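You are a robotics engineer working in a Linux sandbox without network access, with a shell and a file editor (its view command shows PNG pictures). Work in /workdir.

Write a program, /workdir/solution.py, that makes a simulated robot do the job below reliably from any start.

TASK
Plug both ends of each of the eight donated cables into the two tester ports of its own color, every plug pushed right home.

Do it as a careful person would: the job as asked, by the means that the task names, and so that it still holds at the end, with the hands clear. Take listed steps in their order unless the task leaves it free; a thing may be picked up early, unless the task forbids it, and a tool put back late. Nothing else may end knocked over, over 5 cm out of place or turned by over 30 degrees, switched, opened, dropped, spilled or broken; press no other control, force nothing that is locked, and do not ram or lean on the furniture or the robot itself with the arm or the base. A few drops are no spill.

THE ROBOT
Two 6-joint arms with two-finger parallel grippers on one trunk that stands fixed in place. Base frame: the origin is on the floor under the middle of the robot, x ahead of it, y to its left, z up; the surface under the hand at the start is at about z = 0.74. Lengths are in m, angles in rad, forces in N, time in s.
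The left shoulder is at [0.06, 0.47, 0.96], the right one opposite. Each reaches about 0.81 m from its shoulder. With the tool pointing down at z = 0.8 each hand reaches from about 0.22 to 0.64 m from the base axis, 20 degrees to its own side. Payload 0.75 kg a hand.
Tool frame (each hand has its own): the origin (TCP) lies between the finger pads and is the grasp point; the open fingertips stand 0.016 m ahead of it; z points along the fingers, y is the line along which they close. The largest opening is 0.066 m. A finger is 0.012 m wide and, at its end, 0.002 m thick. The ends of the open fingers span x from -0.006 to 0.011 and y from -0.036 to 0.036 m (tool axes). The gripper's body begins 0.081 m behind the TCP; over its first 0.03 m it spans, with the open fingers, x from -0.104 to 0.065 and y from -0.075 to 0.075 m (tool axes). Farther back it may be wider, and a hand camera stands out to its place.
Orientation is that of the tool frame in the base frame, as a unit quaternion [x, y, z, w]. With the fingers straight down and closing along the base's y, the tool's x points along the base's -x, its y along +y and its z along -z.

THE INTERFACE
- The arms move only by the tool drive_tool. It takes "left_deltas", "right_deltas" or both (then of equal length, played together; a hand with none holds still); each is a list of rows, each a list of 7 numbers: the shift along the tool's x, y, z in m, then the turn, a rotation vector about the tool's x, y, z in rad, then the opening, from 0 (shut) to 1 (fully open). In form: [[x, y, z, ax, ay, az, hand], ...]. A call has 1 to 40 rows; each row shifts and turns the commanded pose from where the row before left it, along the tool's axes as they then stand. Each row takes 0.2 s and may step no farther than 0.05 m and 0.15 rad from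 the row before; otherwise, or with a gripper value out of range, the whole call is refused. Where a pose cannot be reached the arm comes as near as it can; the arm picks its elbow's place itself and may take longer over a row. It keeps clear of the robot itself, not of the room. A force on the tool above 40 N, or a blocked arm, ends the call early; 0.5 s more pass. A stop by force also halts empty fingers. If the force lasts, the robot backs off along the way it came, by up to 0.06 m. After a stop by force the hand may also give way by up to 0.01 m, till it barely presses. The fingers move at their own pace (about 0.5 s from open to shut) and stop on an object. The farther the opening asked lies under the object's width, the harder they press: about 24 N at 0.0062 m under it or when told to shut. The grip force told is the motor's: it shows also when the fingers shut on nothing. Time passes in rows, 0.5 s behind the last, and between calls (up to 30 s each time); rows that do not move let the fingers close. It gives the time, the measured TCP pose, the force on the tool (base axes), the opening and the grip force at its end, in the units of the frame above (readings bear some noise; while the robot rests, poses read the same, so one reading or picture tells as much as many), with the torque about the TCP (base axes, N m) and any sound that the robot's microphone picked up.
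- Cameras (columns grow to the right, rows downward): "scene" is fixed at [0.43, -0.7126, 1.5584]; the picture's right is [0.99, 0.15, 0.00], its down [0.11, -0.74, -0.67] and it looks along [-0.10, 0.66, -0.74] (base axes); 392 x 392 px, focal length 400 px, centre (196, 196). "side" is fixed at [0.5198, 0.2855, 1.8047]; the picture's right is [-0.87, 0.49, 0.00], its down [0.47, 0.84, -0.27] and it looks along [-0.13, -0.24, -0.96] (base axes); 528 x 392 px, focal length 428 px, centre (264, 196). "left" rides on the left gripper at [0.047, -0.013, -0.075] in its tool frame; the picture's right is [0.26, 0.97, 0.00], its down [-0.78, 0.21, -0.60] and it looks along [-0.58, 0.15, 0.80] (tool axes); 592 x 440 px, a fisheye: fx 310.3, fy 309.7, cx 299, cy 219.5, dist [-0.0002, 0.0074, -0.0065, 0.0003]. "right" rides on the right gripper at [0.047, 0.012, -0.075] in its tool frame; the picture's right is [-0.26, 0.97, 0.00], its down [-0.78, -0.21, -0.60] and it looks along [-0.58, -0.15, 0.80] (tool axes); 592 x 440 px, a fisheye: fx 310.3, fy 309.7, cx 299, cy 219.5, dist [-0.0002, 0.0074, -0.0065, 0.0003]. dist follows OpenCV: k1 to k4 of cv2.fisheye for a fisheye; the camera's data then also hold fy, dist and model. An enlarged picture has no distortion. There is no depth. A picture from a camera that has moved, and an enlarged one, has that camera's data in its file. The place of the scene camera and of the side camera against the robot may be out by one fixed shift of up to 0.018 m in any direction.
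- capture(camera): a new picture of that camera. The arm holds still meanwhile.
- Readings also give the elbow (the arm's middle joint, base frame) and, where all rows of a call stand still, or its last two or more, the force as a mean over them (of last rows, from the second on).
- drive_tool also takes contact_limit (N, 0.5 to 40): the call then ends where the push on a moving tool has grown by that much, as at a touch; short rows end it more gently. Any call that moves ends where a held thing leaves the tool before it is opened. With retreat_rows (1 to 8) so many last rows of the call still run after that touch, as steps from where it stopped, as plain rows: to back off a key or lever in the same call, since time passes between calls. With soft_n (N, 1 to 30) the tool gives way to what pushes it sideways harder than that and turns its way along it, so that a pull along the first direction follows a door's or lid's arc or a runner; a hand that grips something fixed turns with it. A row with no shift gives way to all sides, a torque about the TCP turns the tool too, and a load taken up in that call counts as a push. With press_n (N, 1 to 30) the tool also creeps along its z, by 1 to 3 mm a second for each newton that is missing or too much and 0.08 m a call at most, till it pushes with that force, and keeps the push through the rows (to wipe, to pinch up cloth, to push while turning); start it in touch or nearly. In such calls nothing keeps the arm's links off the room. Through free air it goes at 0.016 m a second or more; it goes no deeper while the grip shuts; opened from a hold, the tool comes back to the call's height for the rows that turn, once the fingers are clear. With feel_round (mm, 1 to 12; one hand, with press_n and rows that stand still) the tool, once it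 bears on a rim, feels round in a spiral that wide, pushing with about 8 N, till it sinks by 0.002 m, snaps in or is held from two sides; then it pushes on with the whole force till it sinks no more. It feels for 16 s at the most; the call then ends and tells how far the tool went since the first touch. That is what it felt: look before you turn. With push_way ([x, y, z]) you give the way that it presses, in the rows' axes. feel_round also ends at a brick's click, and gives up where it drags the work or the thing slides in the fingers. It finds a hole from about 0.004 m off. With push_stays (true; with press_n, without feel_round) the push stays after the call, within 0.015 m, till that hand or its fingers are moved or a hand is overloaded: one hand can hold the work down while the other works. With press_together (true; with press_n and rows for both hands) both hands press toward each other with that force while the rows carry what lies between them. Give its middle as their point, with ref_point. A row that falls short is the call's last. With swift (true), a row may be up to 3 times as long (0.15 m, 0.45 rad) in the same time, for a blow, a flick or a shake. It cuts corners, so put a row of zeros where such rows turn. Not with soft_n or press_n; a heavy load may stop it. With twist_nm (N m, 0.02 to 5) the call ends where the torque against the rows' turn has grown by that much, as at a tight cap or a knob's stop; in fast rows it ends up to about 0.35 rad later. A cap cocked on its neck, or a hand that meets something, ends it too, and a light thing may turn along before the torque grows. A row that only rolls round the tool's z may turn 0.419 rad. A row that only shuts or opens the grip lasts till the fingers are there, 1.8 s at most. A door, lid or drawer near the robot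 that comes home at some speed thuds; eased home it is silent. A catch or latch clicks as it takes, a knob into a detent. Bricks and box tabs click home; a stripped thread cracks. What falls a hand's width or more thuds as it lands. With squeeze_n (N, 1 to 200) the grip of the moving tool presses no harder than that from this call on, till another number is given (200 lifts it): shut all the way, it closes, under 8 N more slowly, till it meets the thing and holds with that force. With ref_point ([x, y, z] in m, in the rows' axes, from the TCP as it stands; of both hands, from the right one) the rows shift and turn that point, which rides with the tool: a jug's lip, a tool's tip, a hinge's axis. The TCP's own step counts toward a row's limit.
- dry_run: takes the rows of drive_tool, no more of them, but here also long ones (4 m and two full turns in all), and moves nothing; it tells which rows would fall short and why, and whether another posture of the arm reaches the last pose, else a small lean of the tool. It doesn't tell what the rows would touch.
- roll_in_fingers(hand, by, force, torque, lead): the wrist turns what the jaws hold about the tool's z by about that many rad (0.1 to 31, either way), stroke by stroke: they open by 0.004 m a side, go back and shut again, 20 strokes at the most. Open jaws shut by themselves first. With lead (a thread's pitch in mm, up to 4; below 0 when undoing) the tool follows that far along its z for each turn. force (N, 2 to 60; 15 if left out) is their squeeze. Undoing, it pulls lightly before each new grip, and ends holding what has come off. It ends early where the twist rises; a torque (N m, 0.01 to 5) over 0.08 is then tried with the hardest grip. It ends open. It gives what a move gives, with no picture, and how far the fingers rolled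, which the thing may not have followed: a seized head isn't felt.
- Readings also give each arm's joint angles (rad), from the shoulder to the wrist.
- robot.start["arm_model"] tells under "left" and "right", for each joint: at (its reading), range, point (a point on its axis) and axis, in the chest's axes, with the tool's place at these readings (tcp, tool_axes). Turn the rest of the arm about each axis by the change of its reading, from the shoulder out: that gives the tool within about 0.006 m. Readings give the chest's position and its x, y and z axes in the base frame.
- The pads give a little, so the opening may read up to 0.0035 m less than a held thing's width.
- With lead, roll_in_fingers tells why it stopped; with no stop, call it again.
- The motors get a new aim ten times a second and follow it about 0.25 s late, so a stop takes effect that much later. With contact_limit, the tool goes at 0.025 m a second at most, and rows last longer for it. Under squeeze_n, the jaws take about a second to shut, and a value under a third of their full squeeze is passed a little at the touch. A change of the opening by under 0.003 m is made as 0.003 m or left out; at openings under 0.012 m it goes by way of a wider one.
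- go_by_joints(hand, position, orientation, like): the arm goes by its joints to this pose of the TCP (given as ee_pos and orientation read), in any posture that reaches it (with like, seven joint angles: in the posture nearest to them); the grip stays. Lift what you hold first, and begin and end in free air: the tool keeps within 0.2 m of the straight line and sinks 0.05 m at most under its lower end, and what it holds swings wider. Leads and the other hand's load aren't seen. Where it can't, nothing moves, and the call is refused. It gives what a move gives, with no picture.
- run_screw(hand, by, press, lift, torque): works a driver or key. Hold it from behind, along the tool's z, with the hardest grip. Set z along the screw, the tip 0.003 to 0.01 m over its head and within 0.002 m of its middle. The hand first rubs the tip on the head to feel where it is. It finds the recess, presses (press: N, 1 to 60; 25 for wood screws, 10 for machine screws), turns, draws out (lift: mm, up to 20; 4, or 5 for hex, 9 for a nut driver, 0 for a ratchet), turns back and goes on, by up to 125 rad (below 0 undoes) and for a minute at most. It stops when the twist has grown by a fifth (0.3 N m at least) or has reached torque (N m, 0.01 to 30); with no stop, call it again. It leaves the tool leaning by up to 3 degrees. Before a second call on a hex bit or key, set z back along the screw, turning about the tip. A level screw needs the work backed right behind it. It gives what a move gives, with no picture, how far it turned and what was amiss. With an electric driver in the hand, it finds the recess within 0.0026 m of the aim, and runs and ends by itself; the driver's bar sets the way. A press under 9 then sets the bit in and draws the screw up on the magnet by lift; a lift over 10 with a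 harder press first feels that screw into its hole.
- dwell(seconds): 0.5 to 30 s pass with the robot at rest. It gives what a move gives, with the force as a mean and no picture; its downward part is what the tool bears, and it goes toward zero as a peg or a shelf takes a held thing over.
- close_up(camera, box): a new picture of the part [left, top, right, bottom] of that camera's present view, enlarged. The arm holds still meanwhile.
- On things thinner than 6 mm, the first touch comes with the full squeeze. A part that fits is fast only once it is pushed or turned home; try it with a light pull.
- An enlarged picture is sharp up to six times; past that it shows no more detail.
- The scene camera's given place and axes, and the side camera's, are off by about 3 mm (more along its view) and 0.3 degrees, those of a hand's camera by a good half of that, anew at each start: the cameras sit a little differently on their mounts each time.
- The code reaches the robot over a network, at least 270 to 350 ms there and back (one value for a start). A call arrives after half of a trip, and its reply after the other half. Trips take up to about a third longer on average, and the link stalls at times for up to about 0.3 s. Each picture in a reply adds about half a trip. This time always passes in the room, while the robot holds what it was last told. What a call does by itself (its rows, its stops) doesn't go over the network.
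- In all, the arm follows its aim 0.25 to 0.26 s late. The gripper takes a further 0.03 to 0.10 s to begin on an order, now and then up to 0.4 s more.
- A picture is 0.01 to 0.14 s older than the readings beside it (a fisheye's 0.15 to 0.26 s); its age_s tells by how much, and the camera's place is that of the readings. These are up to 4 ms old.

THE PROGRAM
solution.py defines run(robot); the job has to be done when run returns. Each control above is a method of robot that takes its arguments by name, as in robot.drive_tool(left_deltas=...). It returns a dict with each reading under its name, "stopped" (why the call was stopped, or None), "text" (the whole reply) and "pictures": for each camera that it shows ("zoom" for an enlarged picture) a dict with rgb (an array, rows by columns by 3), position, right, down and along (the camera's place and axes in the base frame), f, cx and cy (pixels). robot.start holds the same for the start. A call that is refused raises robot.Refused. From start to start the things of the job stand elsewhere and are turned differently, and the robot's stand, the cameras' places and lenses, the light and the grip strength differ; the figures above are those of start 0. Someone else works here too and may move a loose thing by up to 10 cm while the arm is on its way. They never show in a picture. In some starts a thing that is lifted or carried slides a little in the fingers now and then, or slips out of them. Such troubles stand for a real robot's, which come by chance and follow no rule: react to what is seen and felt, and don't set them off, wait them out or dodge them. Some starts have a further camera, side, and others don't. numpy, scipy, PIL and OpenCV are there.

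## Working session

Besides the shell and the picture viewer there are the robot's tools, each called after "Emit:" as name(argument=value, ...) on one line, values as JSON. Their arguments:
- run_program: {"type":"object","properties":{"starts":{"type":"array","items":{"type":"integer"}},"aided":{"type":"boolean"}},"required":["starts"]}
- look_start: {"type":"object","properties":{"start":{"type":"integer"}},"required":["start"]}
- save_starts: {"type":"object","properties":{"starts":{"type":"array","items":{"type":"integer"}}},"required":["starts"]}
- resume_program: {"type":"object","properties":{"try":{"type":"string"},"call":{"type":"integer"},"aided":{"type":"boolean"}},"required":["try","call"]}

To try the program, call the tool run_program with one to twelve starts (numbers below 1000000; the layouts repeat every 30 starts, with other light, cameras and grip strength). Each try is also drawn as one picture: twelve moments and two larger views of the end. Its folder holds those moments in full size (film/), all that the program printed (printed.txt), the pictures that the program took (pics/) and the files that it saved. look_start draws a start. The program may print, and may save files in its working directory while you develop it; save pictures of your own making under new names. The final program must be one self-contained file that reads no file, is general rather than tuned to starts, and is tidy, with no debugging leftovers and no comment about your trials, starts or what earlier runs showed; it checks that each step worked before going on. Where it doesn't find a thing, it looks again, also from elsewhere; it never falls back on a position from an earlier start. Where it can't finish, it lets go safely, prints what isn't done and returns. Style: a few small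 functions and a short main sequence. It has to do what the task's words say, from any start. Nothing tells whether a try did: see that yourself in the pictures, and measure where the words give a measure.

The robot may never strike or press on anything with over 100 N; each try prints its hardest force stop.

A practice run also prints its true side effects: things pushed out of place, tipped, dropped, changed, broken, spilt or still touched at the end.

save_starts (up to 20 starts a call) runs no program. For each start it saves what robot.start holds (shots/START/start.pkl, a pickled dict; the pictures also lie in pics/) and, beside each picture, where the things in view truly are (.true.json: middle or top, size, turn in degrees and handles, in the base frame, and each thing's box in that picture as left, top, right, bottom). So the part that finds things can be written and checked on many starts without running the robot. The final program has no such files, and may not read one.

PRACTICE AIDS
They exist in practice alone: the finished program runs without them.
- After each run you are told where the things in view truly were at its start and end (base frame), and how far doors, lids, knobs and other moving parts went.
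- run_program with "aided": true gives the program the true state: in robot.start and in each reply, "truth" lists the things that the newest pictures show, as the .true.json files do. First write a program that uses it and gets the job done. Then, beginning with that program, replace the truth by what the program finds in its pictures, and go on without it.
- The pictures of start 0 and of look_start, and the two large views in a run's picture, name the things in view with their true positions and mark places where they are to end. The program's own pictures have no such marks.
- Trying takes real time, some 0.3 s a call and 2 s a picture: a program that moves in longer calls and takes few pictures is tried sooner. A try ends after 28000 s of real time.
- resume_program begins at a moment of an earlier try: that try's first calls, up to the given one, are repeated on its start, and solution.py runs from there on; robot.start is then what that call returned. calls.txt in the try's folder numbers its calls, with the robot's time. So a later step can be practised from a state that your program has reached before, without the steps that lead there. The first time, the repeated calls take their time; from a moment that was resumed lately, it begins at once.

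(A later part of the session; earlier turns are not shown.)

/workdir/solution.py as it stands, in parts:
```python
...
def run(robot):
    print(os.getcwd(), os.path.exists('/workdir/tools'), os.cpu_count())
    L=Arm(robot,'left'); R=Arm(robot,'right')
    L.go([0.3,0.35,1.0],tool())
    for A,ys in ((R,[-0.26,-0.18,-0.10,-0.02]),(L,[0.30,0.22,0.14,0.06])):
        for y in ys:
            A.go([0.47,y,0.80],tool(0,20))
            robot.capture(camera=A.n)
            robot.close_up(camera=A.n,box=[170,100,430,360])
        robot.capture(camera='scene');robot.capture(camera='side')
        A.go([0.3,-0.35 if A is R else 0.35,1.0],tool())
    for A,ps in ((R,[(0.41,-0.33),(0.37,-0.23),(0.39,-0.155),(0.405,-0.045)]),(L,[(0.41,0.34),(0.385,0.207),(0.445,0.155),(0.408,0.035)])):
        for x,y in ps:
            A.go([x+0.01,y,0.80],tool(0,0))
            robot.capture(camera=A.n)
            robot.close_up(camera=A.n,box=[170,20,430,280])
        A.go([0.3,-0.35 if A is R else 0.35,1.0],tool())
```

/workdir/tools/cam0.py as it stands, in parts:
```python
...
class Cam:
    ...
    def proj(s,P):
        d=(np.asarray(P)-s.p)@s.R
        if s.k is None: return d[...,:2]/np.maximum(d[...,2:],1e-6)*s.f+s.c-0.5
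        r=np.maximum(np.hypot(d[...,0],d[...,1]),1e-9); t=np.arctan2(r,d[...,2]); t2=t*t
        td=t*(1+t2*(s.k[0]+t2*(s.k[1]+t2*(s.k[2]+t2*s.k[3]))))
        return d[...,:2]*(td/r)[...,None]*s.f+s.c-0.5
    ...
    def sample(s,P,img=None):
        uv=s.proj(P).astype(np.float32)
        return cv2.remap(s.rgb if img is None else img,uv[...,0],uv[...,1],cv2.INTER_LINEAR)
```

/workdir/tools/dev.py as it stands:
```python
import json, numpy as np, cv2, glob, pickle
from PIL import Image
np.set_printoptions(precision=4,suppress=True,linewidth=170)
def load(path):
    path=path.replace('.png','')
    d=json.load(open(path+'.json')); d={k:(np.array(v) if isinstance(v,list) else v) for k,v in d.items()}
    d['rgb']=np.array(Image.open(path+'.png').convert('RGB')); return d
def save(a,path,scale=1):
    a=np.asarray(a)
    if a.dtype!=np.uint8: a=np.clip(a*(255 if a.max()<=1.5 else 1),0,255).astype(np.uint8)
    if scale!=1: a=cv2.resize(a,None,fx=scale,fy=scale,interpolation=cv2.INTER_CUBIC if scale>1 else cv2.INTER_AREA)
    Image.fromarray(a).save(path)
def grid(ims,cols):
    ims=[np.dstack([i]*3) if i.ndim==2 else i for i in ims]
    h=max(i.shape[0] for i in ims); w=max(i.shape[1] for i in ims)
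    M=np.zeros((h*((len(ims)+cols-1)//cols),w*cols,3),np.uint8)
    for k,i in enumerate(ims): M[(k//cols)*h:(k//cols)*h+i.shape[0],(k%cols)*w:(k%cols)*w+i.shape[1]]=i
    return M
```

View /workdir/v/a.png

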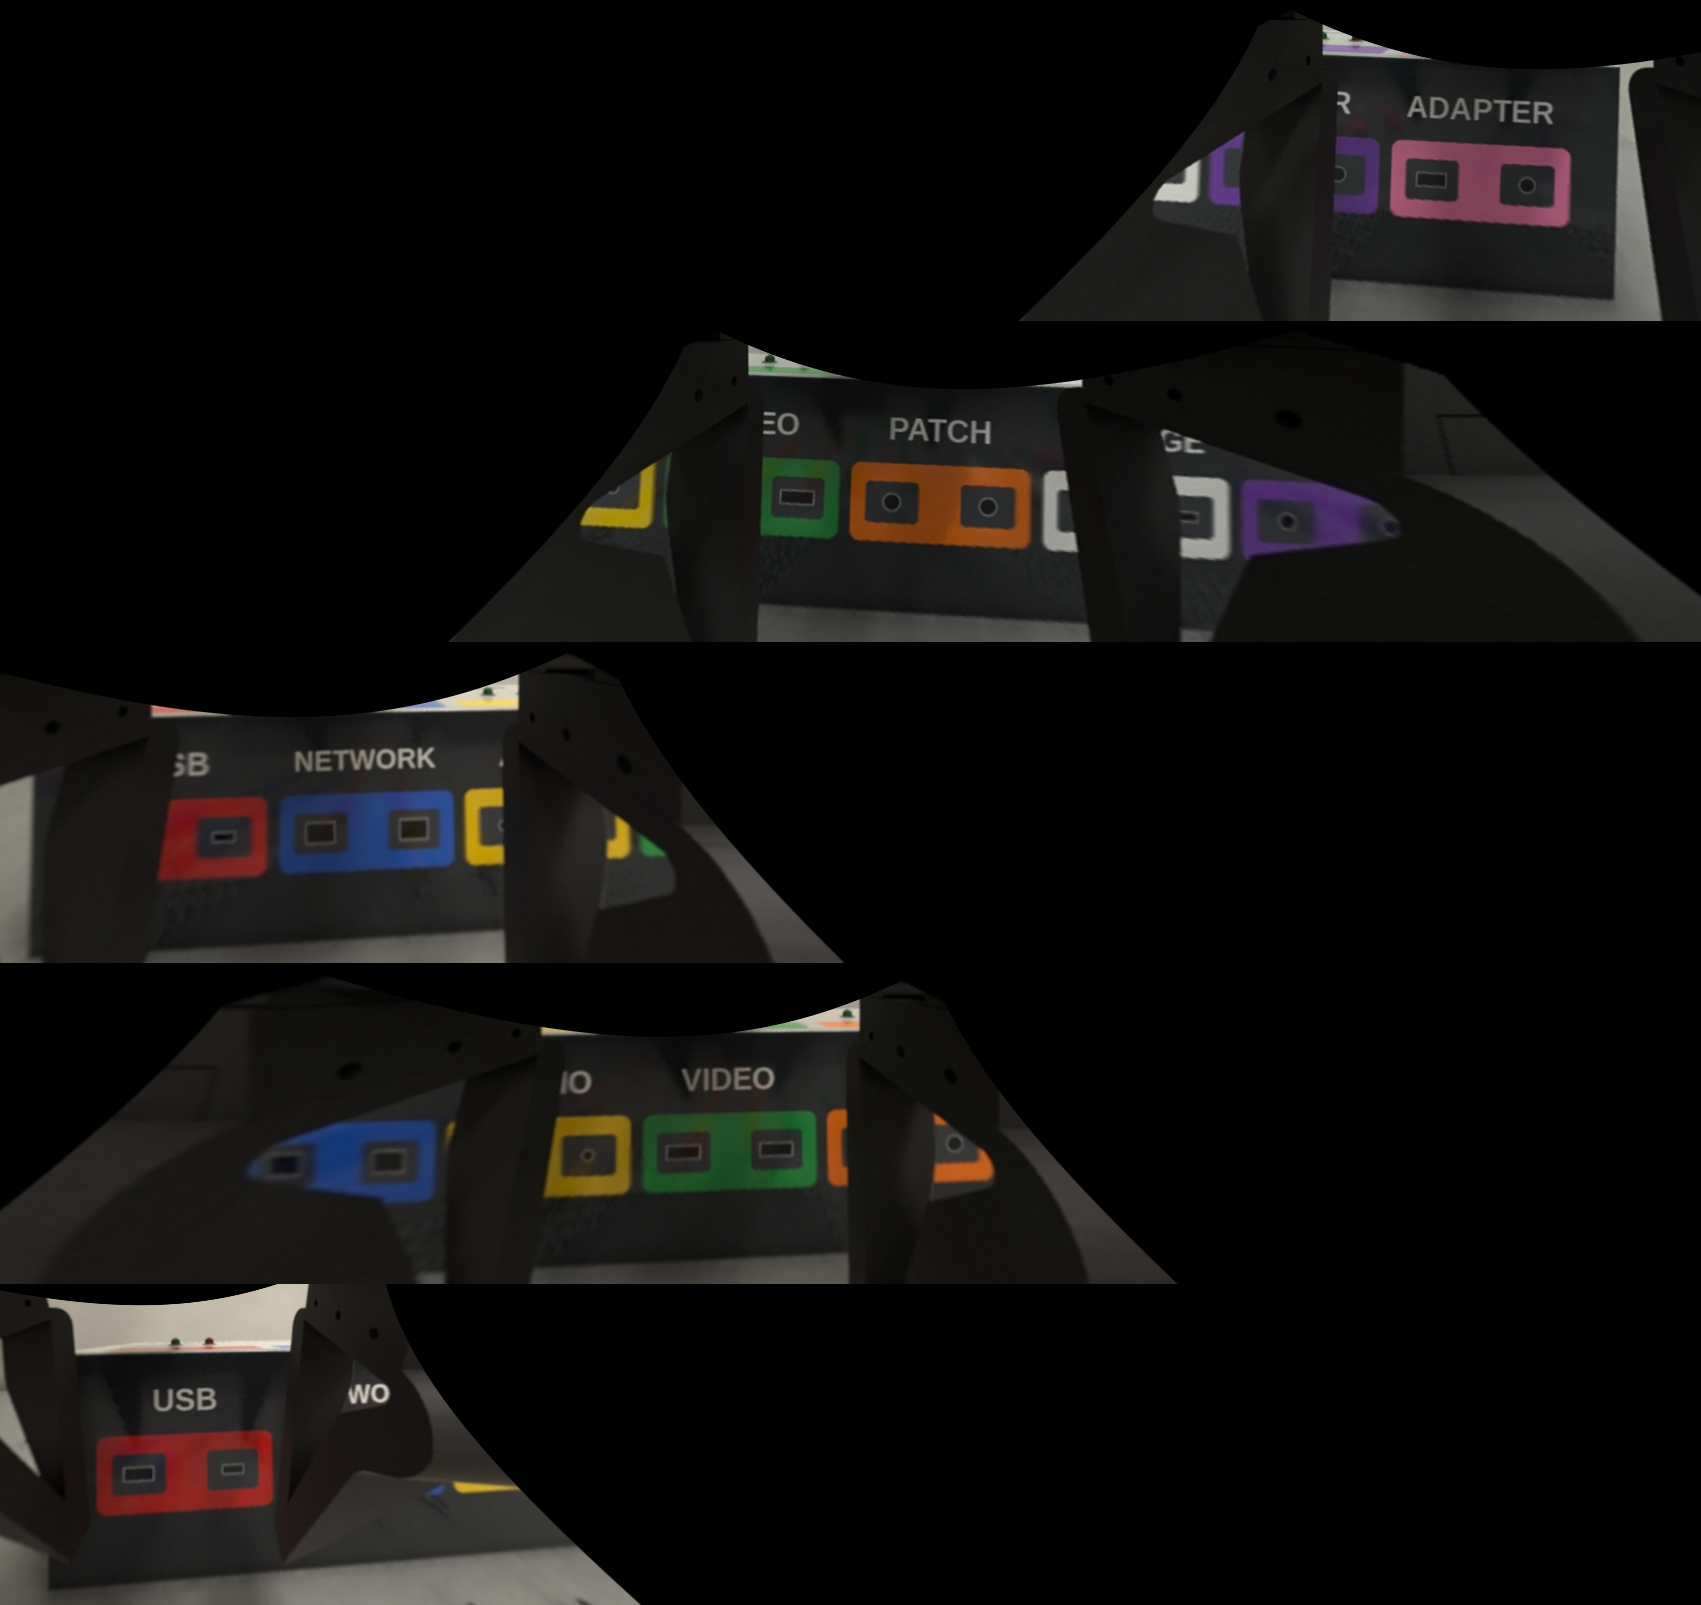

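```bash
cd /workdir; cat > /tmp/a.py <<'E'
import sys; sys.path.insert(0,'/workdir/tools')
from dev import *; from cam0 import *
from scipy.optimize import least_squares
from scipy.ndimage import map_coordinates
P='/workdir/runs/004_start0/pics/'
HUE=[0,220,48,135,24,None,272,335]
par0=np.array([0.042,0.018,0.0225,0.0125,0.010,0.055,0.11,0.38,0.0])
def edges(par):
    pw,ph,d,bw,bh,zp,H,L,dz=par; E=[]
    def rect(y,z,w,h,i,sg,kind):
        for t in np.linspace(-1,1,int(w/0.002)|1):
            for s in (-1,1): E.append((y+t*(w-0.005),z+s*h,0,s*sg,i,kind))
        for t in np.linspace(-1,1,5):
            for s in (-1,1): E.append((y+s*w,z+t*(h-0.005),s*sg,0,i,kind))
    for i in range(8):
        y=(3.5-i)*0.09
        for t in np.linspace(-1,1,21):
            for s in (-1,1): E.append((y+t*0.036,zp+s*ph,0,s,i,0))
        for t in np.linspace(-1,1,9):
            for s in (-1,1): E.append((y+s*pw,zp+t*0.012,s,0,i,0))
        for k in (-1,1):
            for t in np.linspace(-1,1,5):
                for s in (-1,1): E.append((y+k*d+t*0.008,zp+dz+s*bh,0,-s,i,1)); E.append((y+k*d+s*bw,zp+dz+t*0.006,-s,0,i,1))
    for y in np.arange(-0.37,0.37,0.005): E.append((y,0,0,1,5,2)); E.append((y,H,0,-1,5,3))
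    for z in np.arange(0.01,0.1,0.005): E.append((L,z,-1,0,5,4)); E.append((-L,z,1,0,5,4))
    E=np.array(E); z=np.zeros(len(E))
    return np.c_[z,E[:,0],E[:,1]],np.c_[z,E[:,2],E[:,3]],E[:,4].astype(int),E[:,5].astype(int)
def measure(c,par,reach):
    Pt,N,col,kind=edges(par)
    uv=c.proj(Pt); h,w=c.rgb.shape[:2]
    ok=(uv[:,0]>3)&(uv[:,0]<w-4)&(uv[:,1]>3)&(uv[:,1]<h-4)&((Pt-c.p)@c.R[:,2]>0.02)
    idx=np.nonzero(ok)[0]
    s=np.linspace(-reach-0.0015,reach+0.0015,61)
    S=Pt[idx,None]+N[idx,None]*s[None,:,None]
    prof=c.sample(S,c.rgb.astype(np.float32))
    v=(prof.max(2)/255)**2.2
    k=max(2,int(round(0.0012/(s[1]-s[0]))))
    ker=np.r_[np.ones(k),0,-np.ones(k)]/k
    g=np.array([np.convolve(np.sqrt(x),ker[::-1],'valid') for x in v])
    j=g.argmax(1); r=np.arange(len(j))
    hi=v[r,j]; lo=v[r,j+2*k]
    good=(j>0)&(j<g.shape[1]-1)&(hi>2.5*lo)&(g[r,j]>0.08)
    off=np.zeros(len(j))
    for a in r[good]:
        seg=np.sqrt(v[a,j[a]:j[a]+2*k+1]); fr=np.clip((seg-seg[-1])/(seg[0]-seg[-1]),0,1)
        off[a]=s[j[a]]+(fr.sum()-0.5)*(s[1]-s[0])
    hsv=cv2.cvtColor(prof[r,j][None]/255,cv2.COLOR_RGB2HSV)[0]
    for a in r:
        H=HUE[col[idx[a]]]
        if H is None: good[a]&=hsv[a,1]<0.25
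        else: good[a]&=(abs((hsv[a,0]-H+180)%360-180)<20)&(hsv[a,1]>0.25)
    idx=idx[good]; return idx,c.proj(Pt[idx]+N[idx]*off[good,None])
def resid(c,x,par,idx,uv,p0,R0):
    c.p=p0+x[:3]; c.R=Rot.from_rotvec(x[3:6]).as_matrix()@R0
    Pt,N,col,kind=edges(par) if not isinstance(par,tuple) else par
    d=c.ray(uv); Q=c.p-d*(c.p[0]/d[:,:1])
    return ((Q-Pt[idx])*N[idx]).sum(1)*1000
names=['004_right','005_zoom','007_right','008_zoom','011_right','012_zoom','014_right','015_zoom','021_left','022_zoom','024_left','025_zoom','028_left','029_zoom','031_left','032_zoom','038_right','041_right','045_right','048_right','053_left','057_left','060_left','064_left']
cams=[]
for n in names:
    c=Cam(load(P+n)); c.p=c.p-[0.499,-0.025,0.74]; c.p0=c.p.copy(); c.R0=c.R.copy(); c.n=n; cams.append(c)
par=par0.copy()
def fit(c,par,reaches):
    e=edges(par)
    for reach in reaches:
        c.idx,c.uv=measure(c,par,reach); p0,R0=c.p.copy(),c.R.copy()
        f=lambda x:np.r_[resid(c,x,e,c.idx,c.uv,p0,R0),x[:3]*reach*20000,x[3:]*reach*3000]
        x=least_squares(f,np.zeros(6),loss='cauchy',f_scale=reach*150,x_scale=[.001]*3+[.01]*3).x
        r=f(x)[:-6]
    return len(r),np.median(abs(r))
last=None
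for c in cams:
    if last is not None and 'zoom' in c.n: c.p=last.p.copy(); c.R=last.R.copy()
    else: c.p=c.p+[0.006,0,-0.008]
    print(c.n,fit(c,par,[.014,.01,.008,.005,.003,.002,.002]),c.p-c.p0,np.degrees(Rot.from_matrix(c.R@c.R0.T).as_rotvec())); last=c
for it in range(3):
    for c in cams: fit(c,par,[.002])
    st=[(c.p.copy(),c.R.copy()) for c in cams]
    def f(x):
        e=edges(x[:9]); return np.concatenate([resid(c,x[9+6*i:15+6*i],e,c.idx,c.uv,*st[i]) for i,c in enumerate(cams)])
    x=least_squares(f,np.r_[par,np.zeros(6*len(cams))],loss='cauchy',f_scale=0.2,x_scale=np.r_[[.001]*9,([.001]*3+[.01]*3)*len(cams)],max_nfev=12).x
    r=f(x); par=x[:9]; print(par*1000,np.median(abs(r)))
out=[]
for c in cams:
    print(c.n,c.p-c.p0,np.degrees(Rot.from_matrix(c.R@c.R0.T).as_rotvec()),len(c.idx))
pickle.dump([(c.n,c.p,c.R) for c in cams],open('/tmp/poses.pkl','wb'))
E
time python3 /tmp/a.py
```

```text
004_right (191, np.float64(0.22026093511079425)) [ 0.0185 -0.0043  0.0067] [-1.7742  5.6673  2.295 ]
005_zoom (119, np.float64(0.2842783569502322)) [ 0.0155 -0.0011  0.0065] [-2.5684  4.7551  1.6669]
007_right (235, np.float64(0.25616321195923164)) [ 0.0158 -0.0001  0.0066] [-2.9767  4.9365  1.2252]
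008_zoom (123, np.float64(0.16348749205197244)) [ 0.0086 -0.0018  0.0056] [-1.7605  2.4616  2.1812]
011_right (247, np.float64(0.25451355608545334)) [ 0.0166 -0.0012  0.0052] [-2.8385  4.7687  1.0859]
012_zoom (122, np.float64(0.2977289641215436)) [ 0.0102 -0.0008  0.0051] [-2.4061  2.6956  1.3792]
014_right (247, np.float64(0.24858536919049323)) [ 0.0171 -0.0016  0.0059] [-2.391   4.9438  0.9526]
015_zoom (122, np.float64(0.25886807858044575)) [ 0.0096 -0.001   0.0049] [-2.2429  2.3778  1.0477]
021_left (86, np.float64(0.11708495696510779)) [0.0178 0.0284 0.0105] [-1.6505  5.9191 -5.2516]
022_zoom (62, np.float64(0.18528337576544096)) [0.0139 0.0208 0.0099] [ 0.7445  4.6573 -2.7775]
024_left (167, np.float64(0.3099274255008999)) [ 0.0118 -0.0091  0.0094] [ 0.4823  4.5296 -3.3971]
025_zoom (115, np.float64(0.24274070617480437)) [ 0.0041 -0.0097  0.0087] [-0.2441  1.9202 -3.8378]
028_left (200, np.float64(0.44221953093818295)) [ 0.0036 -0.0115  0.0091] [ 0.6894  1.5744 -3.3574]
029_zoom (124, np.float64(0.1682364760687005)) [ 0.0036 -0.0121  0.0083] [ 0.557   1.6146 -2.9604]
031_left (186, np.float64(0.3871596842846478)) [ 0.008 -0.014  0.009] [ 1.6492  2.9952 -1.9913]
032_zoom (120, np.float64(0.18240625756932305)) [ 0.0038 -0.0123  0.0085] [ 0.5554  1.6258 -2.6372]
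038_right (201, np.float64(0.36667077487878563)) [ 0.0102 -0.0038  0.0065] [-1.4879  2.7903  2.0462]
041_right (267, np.float64(0.3364147471744128)) [ 0.0131 -0.0053  0.0129] [-1.481   4.2894  2.6671]
045_right (324, np.float64(0.37782490869266855)) [ 0.0121 -0.0034  0.0092] [-1.8951  3.5413  1.9992]
048_right (289, np.float64(0.4142146419937459)) [ 0.0098 -0.0031  0.0051] [-1.7064  2.2766  1.4792]
053_left (110, np.float64(0.37632336195116134)) [ 0.0039 -0.0103  0.009 ] [ 0.755   1.3073 -1.991 ]
057_left (224, np.float64(0.22234939355274957)) [ 0.0002 -0.0122 -0.0015] [ 1.2085 -2.9402 -2.1646]
060_left (147, np.float64(0.14150511225174967)) [-0.0007 -0.0097 -0.0002] [ 0.7419 -3.0448 -2.6556]
064_left (235, np.float64(0.22035524063276912)) [-0.003  -0.0103 -0.0026] [ 0.4537 -4.0566 -2.1806]
[ 42.1342  18.9152  22.547   12.691    9.9732  53.7511 110.9823 379.1972   0.1767] 0.10041718872396549
[ 42.1188  18.2502  22.5203  12.6917   9.6182  50.2189 107.5609 378.258    0.0264] 0.07102211143306114
[ 42.1173  18.2609  22.5228  12.6905   9.6229  50.2722 107.6422 378.2055   0.0286] 0.07433794718358921
004_right [ 0.0061 -0.002  -0.0036] [-1.8622 -0.5628  2.2136] 222
005_zoom [ 0.0056 -0.0026 -0.0037] [-1.6502 -0.6955  2.4067] 123
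007_right [ 0.005  -0.0017 -0.0043] [-1.8136 -1.102   2.1104] 255
008_zoom [ 0.0046 -0.0019 -0.0044] [-1.7914 -1.2381  2.1375] 122
011_right [ 0.0053 -0.002  -0.005 ] [-1.8804 -1.271   1.7507] 273
012_zoom [ 0.0045 -0.0023 -0.0051] [-1.7836 -1.5393  1.888 ] 122
014_right [ 0.0044 -0.0021 -0.0055] [-1.8051 -1.7784  1.3345] 276
015_zoom [ 0.0039 -0.0023 -0.0059] [-1.7273 -1.9866  1.4299] 122
021_left [ 0.0009  0.0228 -0.0017] [ 0.3311 -1.6038 -3.9373] 98
022_zoom [ 0.0001  0.0194 -0.0023] [ 1.1661 -2.029  -2.7061] 68
024_left [ 0.0004 -0.0113 -0.0012] [ 0.6827 -1.5303 -3.3405] 207
025_zoom [ 0.0004 -0.0116 -0.0013] [ 0.6567 -1.5588 -3.2738] 115
028_left [ 0.     -0.0116 -0.0015] [ 0.6159 -1.7947 -3.1211] 225
029_zoom [-0.0007 -0.0122 -0.0019] [ 0.7007 -2.0564 -2.936 ] 124
031_left [-0.0004 -0.0118 -0.0015] [ 0.5645 -2.0085 -2.7718] 218
032_zoom [-0.0004 -0.0123 -0.0018] [ 0.6512 -2.0998 -2.6207] 118
038_right [ 0.0057 -0.0041 -0.0049] [-1.8813 -0.4502  2.3483] 209
041_right [ 0.005  -0.0038 -0.0066] [-1.9159 -1.1445  2.2007] 278
045_right [ 0.0047 -0.0035 -0.0071] [-1.9313 -1.4275  1.9504] 327
048_right [ 0.004  -0.0027 -0.0082] [-1.9729 -1.7988  1.3539] 299
053_left [ 0.0024 -0.0076 -0.0026] [ 0.8786 -1.4551 -3.3625] 126
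057_left [ 0.0009 -0.0089 -0.0032] [ 0.5725 -1.9927 -3.0396] 244
060_left [ 0.0003 -0.0098 -0.0033] [ 0.7648 -2.1506 -2.6647] 162
064_left [-0.001  -0.0102 -0.0036] [ 0.3792 -2.4867 -2.228 ] 236
real	0m16.112s
user	0m20.919s
sys	0m0.145s
```

```bash
cd /workdir; cat > /tmp/b.py <<'E'
import sys; sys.path.insert(0,'/workdir/tools')
from dev import *; from cam0 import *
P='/workdir/runs/004_start0/pics/'
poses={n:(p,R) for n,p,R in pickle.load(open('/tmp/poses.pkl','rb'))}
out=[]
for fn,zn,x,y,h in [('038_right','039_zoom',0.41,-0.33,0.0065),('041_right','042_zoom',0.37,-0.23,0.011),('045_right','046_zoom',0.39,-0.155,0.010),('048_right','049_zoom',0.405,-0.045,0.012),('053_left','054_zoom',0.41,0.34,0.014),('057_left','058_zoom',0.385,0.207,0.0105),('060_left','061_zoom',0.445,0.155,0.006),('064_left','065_zoom',0.408,0.035,0.0075)]:
    c=Cam(load(P+zn)); c.p,c.R=poses[fn]
    Y,X=np.meshgrid(np.arange(0.045,-0.045,-0.0002)+y+0.025,np.arange(0.045,-0.045,-0.0002)+x-0.499)
    im=c.sample(np.dstack([X,Y,X*0+h]))
    im[::50,:]//=2; im[:,::50]//=2
    out.append(im)
save(grid(out,4),'/workdir/v/a.png')
E
python3 /tmp/b.py
```

```text
(no output)
```

View /workdir/v/a.png

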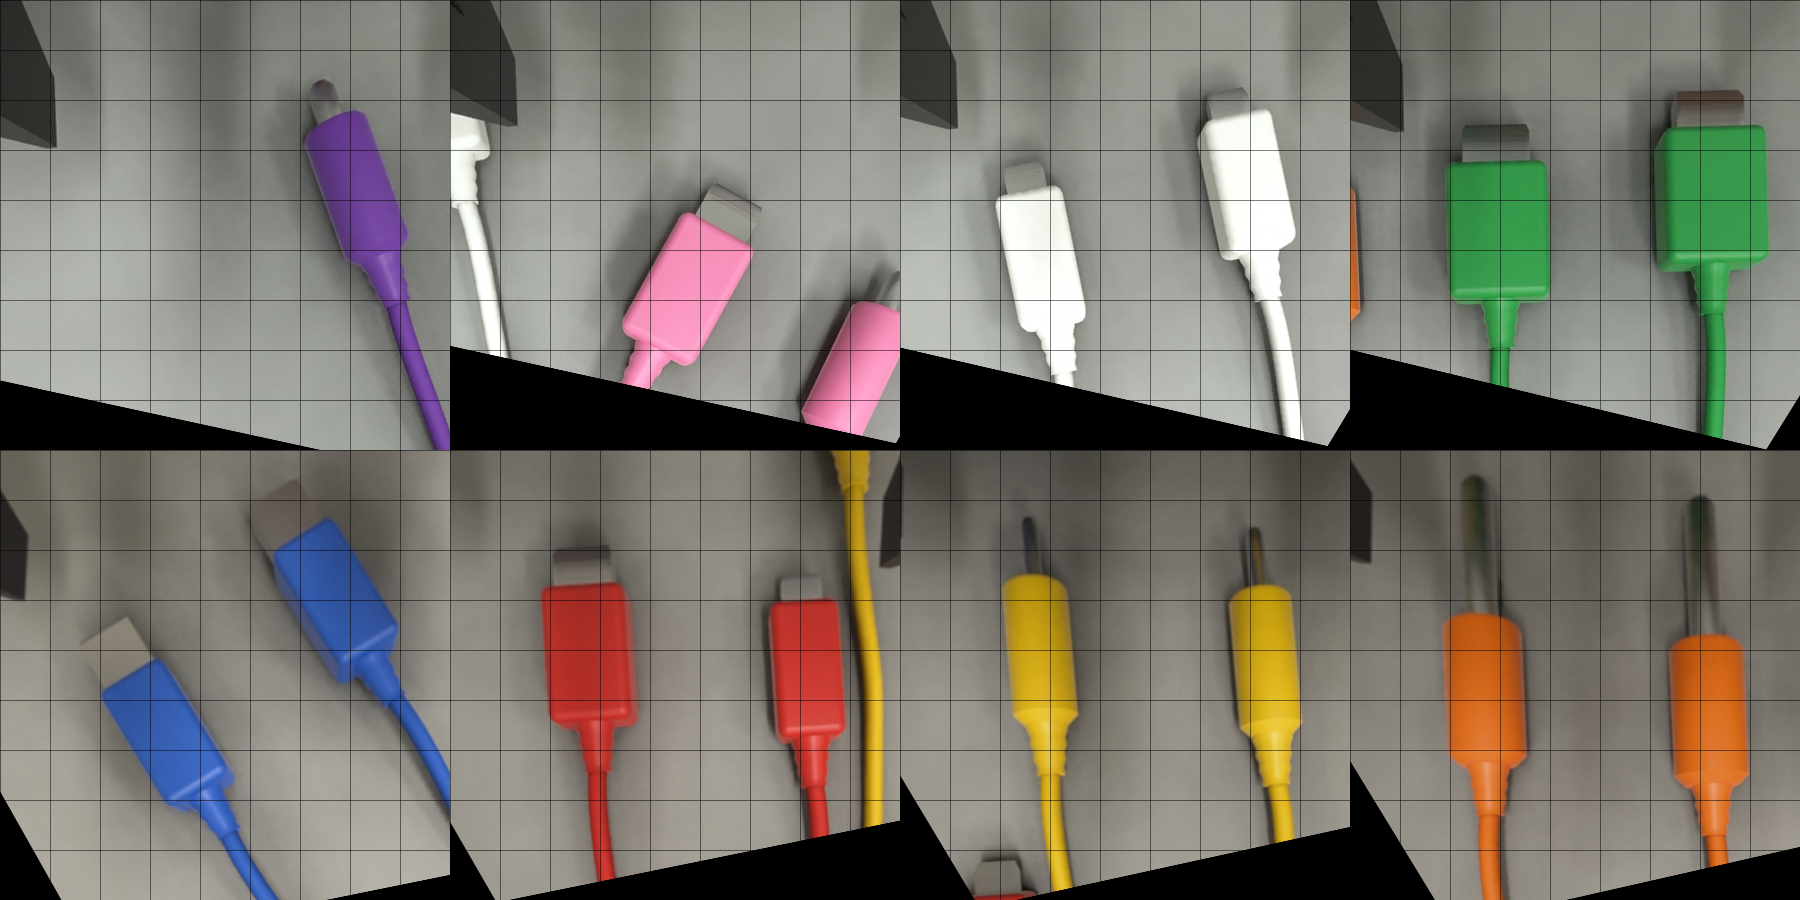

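```bash
cd /workdir; cat > /tmp/b.py <<'E'
import sys; sys.path.insert(0,'/workdir/tools')
from dev import *; from cam0 import *
rows=[]; ims=[]
for s in range(30):
  for side in ('left','right'):
    im=load(f'/workdir/shots/{s}/pics/000_{side}')['rgb'].astype(np.float32)
    mx=im.max(2); sat=1-im.min(2)/np.maximum(mx,1)
    g=im[:130,150:450][(sat[:130,150:450]<0.25)&(mx[:130,150:450]>70)]
    m=np.median(g,0); w=im*(m.mean()/m)
    hsv=cv2.cvtColor(np.clip(w/255,0,1).astype(np.float32),cv2.COLOR_RGB2HSV)
    k=(hsv[...,1]>0.3)&(hsv[...,2]>0.2)
    H=np.histogram2d(hsv[...,1][k],(hsv[...,0][k]+60)%360,bins=(14,360),range=((0.3,1),(0,360)))[0]
    rows.append(np.clip(np.log1p(H)*60,0,255).astype(np.uint8))
    print(s,side,m,np.percentile(g.mean(1),[5,95]),end=' | ' if side=='left' else '\n')
    if side=='right': ims.append(cv2.resize(im.astype(np.uint8)[:300],None,fx=.6,fy=.6,interpolation=cv2.INTER_AREA))
A=np.vstack(rows); A[:,::30]=np.maximum(A[:,::30],70)
save(cv2.resize(A,None,fx=4,fy=1.2,interpolation=cv2.INTER_NEAREST),'/workdir/v/a.png')
save(grid(ims,5),'/workdir/v/b.png')
E
python3 /tmp/b.py
```

```text
0 left [134. 131. 121.] [ 93.3333 149.3333] | 0 right [124. 126. 120.] [ 96.3333 140.6667]
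1 left [141. 142. 136.] [ 95.     161.3333] | 1 right [144. 145. 141.] [111. 157.]
2 left [141. 132. 124.] [107.6667 152.3333] | 2 right [132. 130. 125.] [108.3333 142.    ]
3 left [151. 145. 138.] [113.6667 159.6667] | 3 right [157. 148. 139.] [114.6667 163.    ]
4 left [130. 129. 122.] [ 90.6667 143.6667] | 4 right [180. 167. 154.] [ 90.3333 187.6667]
5 left [155. 156. 151.] [ 83. 176.] | 5 right [151. 151. 144.] [116.6667 169.    ]
6 left [181. 171. 157.] [135.6667 197.    ] | 6 right [194. 179. 169.] [118.     204.3333]
7 left [191. 179. 168.] [144.6667 201.3333] | 7 right [183. 181. 177.] [153.6667 198.6667]
8 left [133. 125. 113.] [102.6667 142.    ] | 8 right [138. 136. 131.] [105.     148.6667]
9 left [126. 120. 113.] [ 87.3333 146.    ] | 9 right [154. 147. 141.] [124.     159.3333]
10 left [149. 147. 140.] [ 92.6667 172.3333] | 10 right [176. 178. 168.] [138.6667 196.3333]
11 left [146. 150. 144.] [101.3333 171.3333] | 11 right [131. 132. 128.] [ 99. 141.]
12 left [128. 124. 122.] [100.3333 148.    ] | 12 right [139. 138. 138.] [107. 155.]
13 left [126. 113. 106.] [ 88.3333 142.3333] | 13 right [122. 121. 120.] [ 91.6667 145.3333]
14 left [148. 145. 136.] [108.6667 165.3333] | 14 right [158. 164. 162.] [121.3333 177.6667]
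15 left [153. 154. 146.] [120. 169.] | 15 right [141. 133. 124.] [ 79.3333 152.    ]
16 left [165. 158. 151.] [125.6667 176.6667] | 16 right [173. 167. 159.] [128. 186.]
17 left [141. 151. 159.] [118.3333 166.6667] | 17 right [146. 148. 148.] [103. 164.]
18 left [181. 170. 151.] [136.3333 192.6667] | 18 right [180. 172. 156.] [137.6667 198.    ]
19 left [131. 131. 125.] [ 95.     143.3333] | 19 right [149. 142. 134.] [102.     155.6667]
20 left [172. 174. 164.] [ 97. 208.] | 20 right [186. 188. 179.] [123.6667 204.3333]
21 left [130. 134. 132.] [ 99.6667 149.6667] | 21 right [127. 137. 139.] [ 97.3333 144.6667]
22 left [131. 130. 126.] [106.     152.3333] | 22 right [125. 123. 118.] [ 89.6667 135.    ]
23 left [164. 142. 124.] [115.6667 154.3333] | 23 right [139. 127. 116.] [101. 147.]
24 left [141. 145. 139.] [ 99.6667 164.    ] | 24 right [126. 122. 115.] [ 96.6667 135.6667]
25 left [149. 143. 135.] [119.3333 158.3333] | 25 right [109. 108. 103.] [ 82.6667 116.6667]
26 left [164. 161. 157.] [101.     183.6667] | 26 right [187. 180. 174.] [140.3333 195.3333]
27 left [147. 151. 148.] [111.3333 180.3333] | 27 right [134. 130. 124.] [ 93.6667 157.6667]
28 left [116. 114. 110.] [ 90.6667 132.3333] | 28 right [136. 136. 134.] [108.6667 160.    ]
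29 left [165. 167. 167.] [138.3333 188.3333] | 29 right [168. 165. 160.] [130.6667 179.6667]
```

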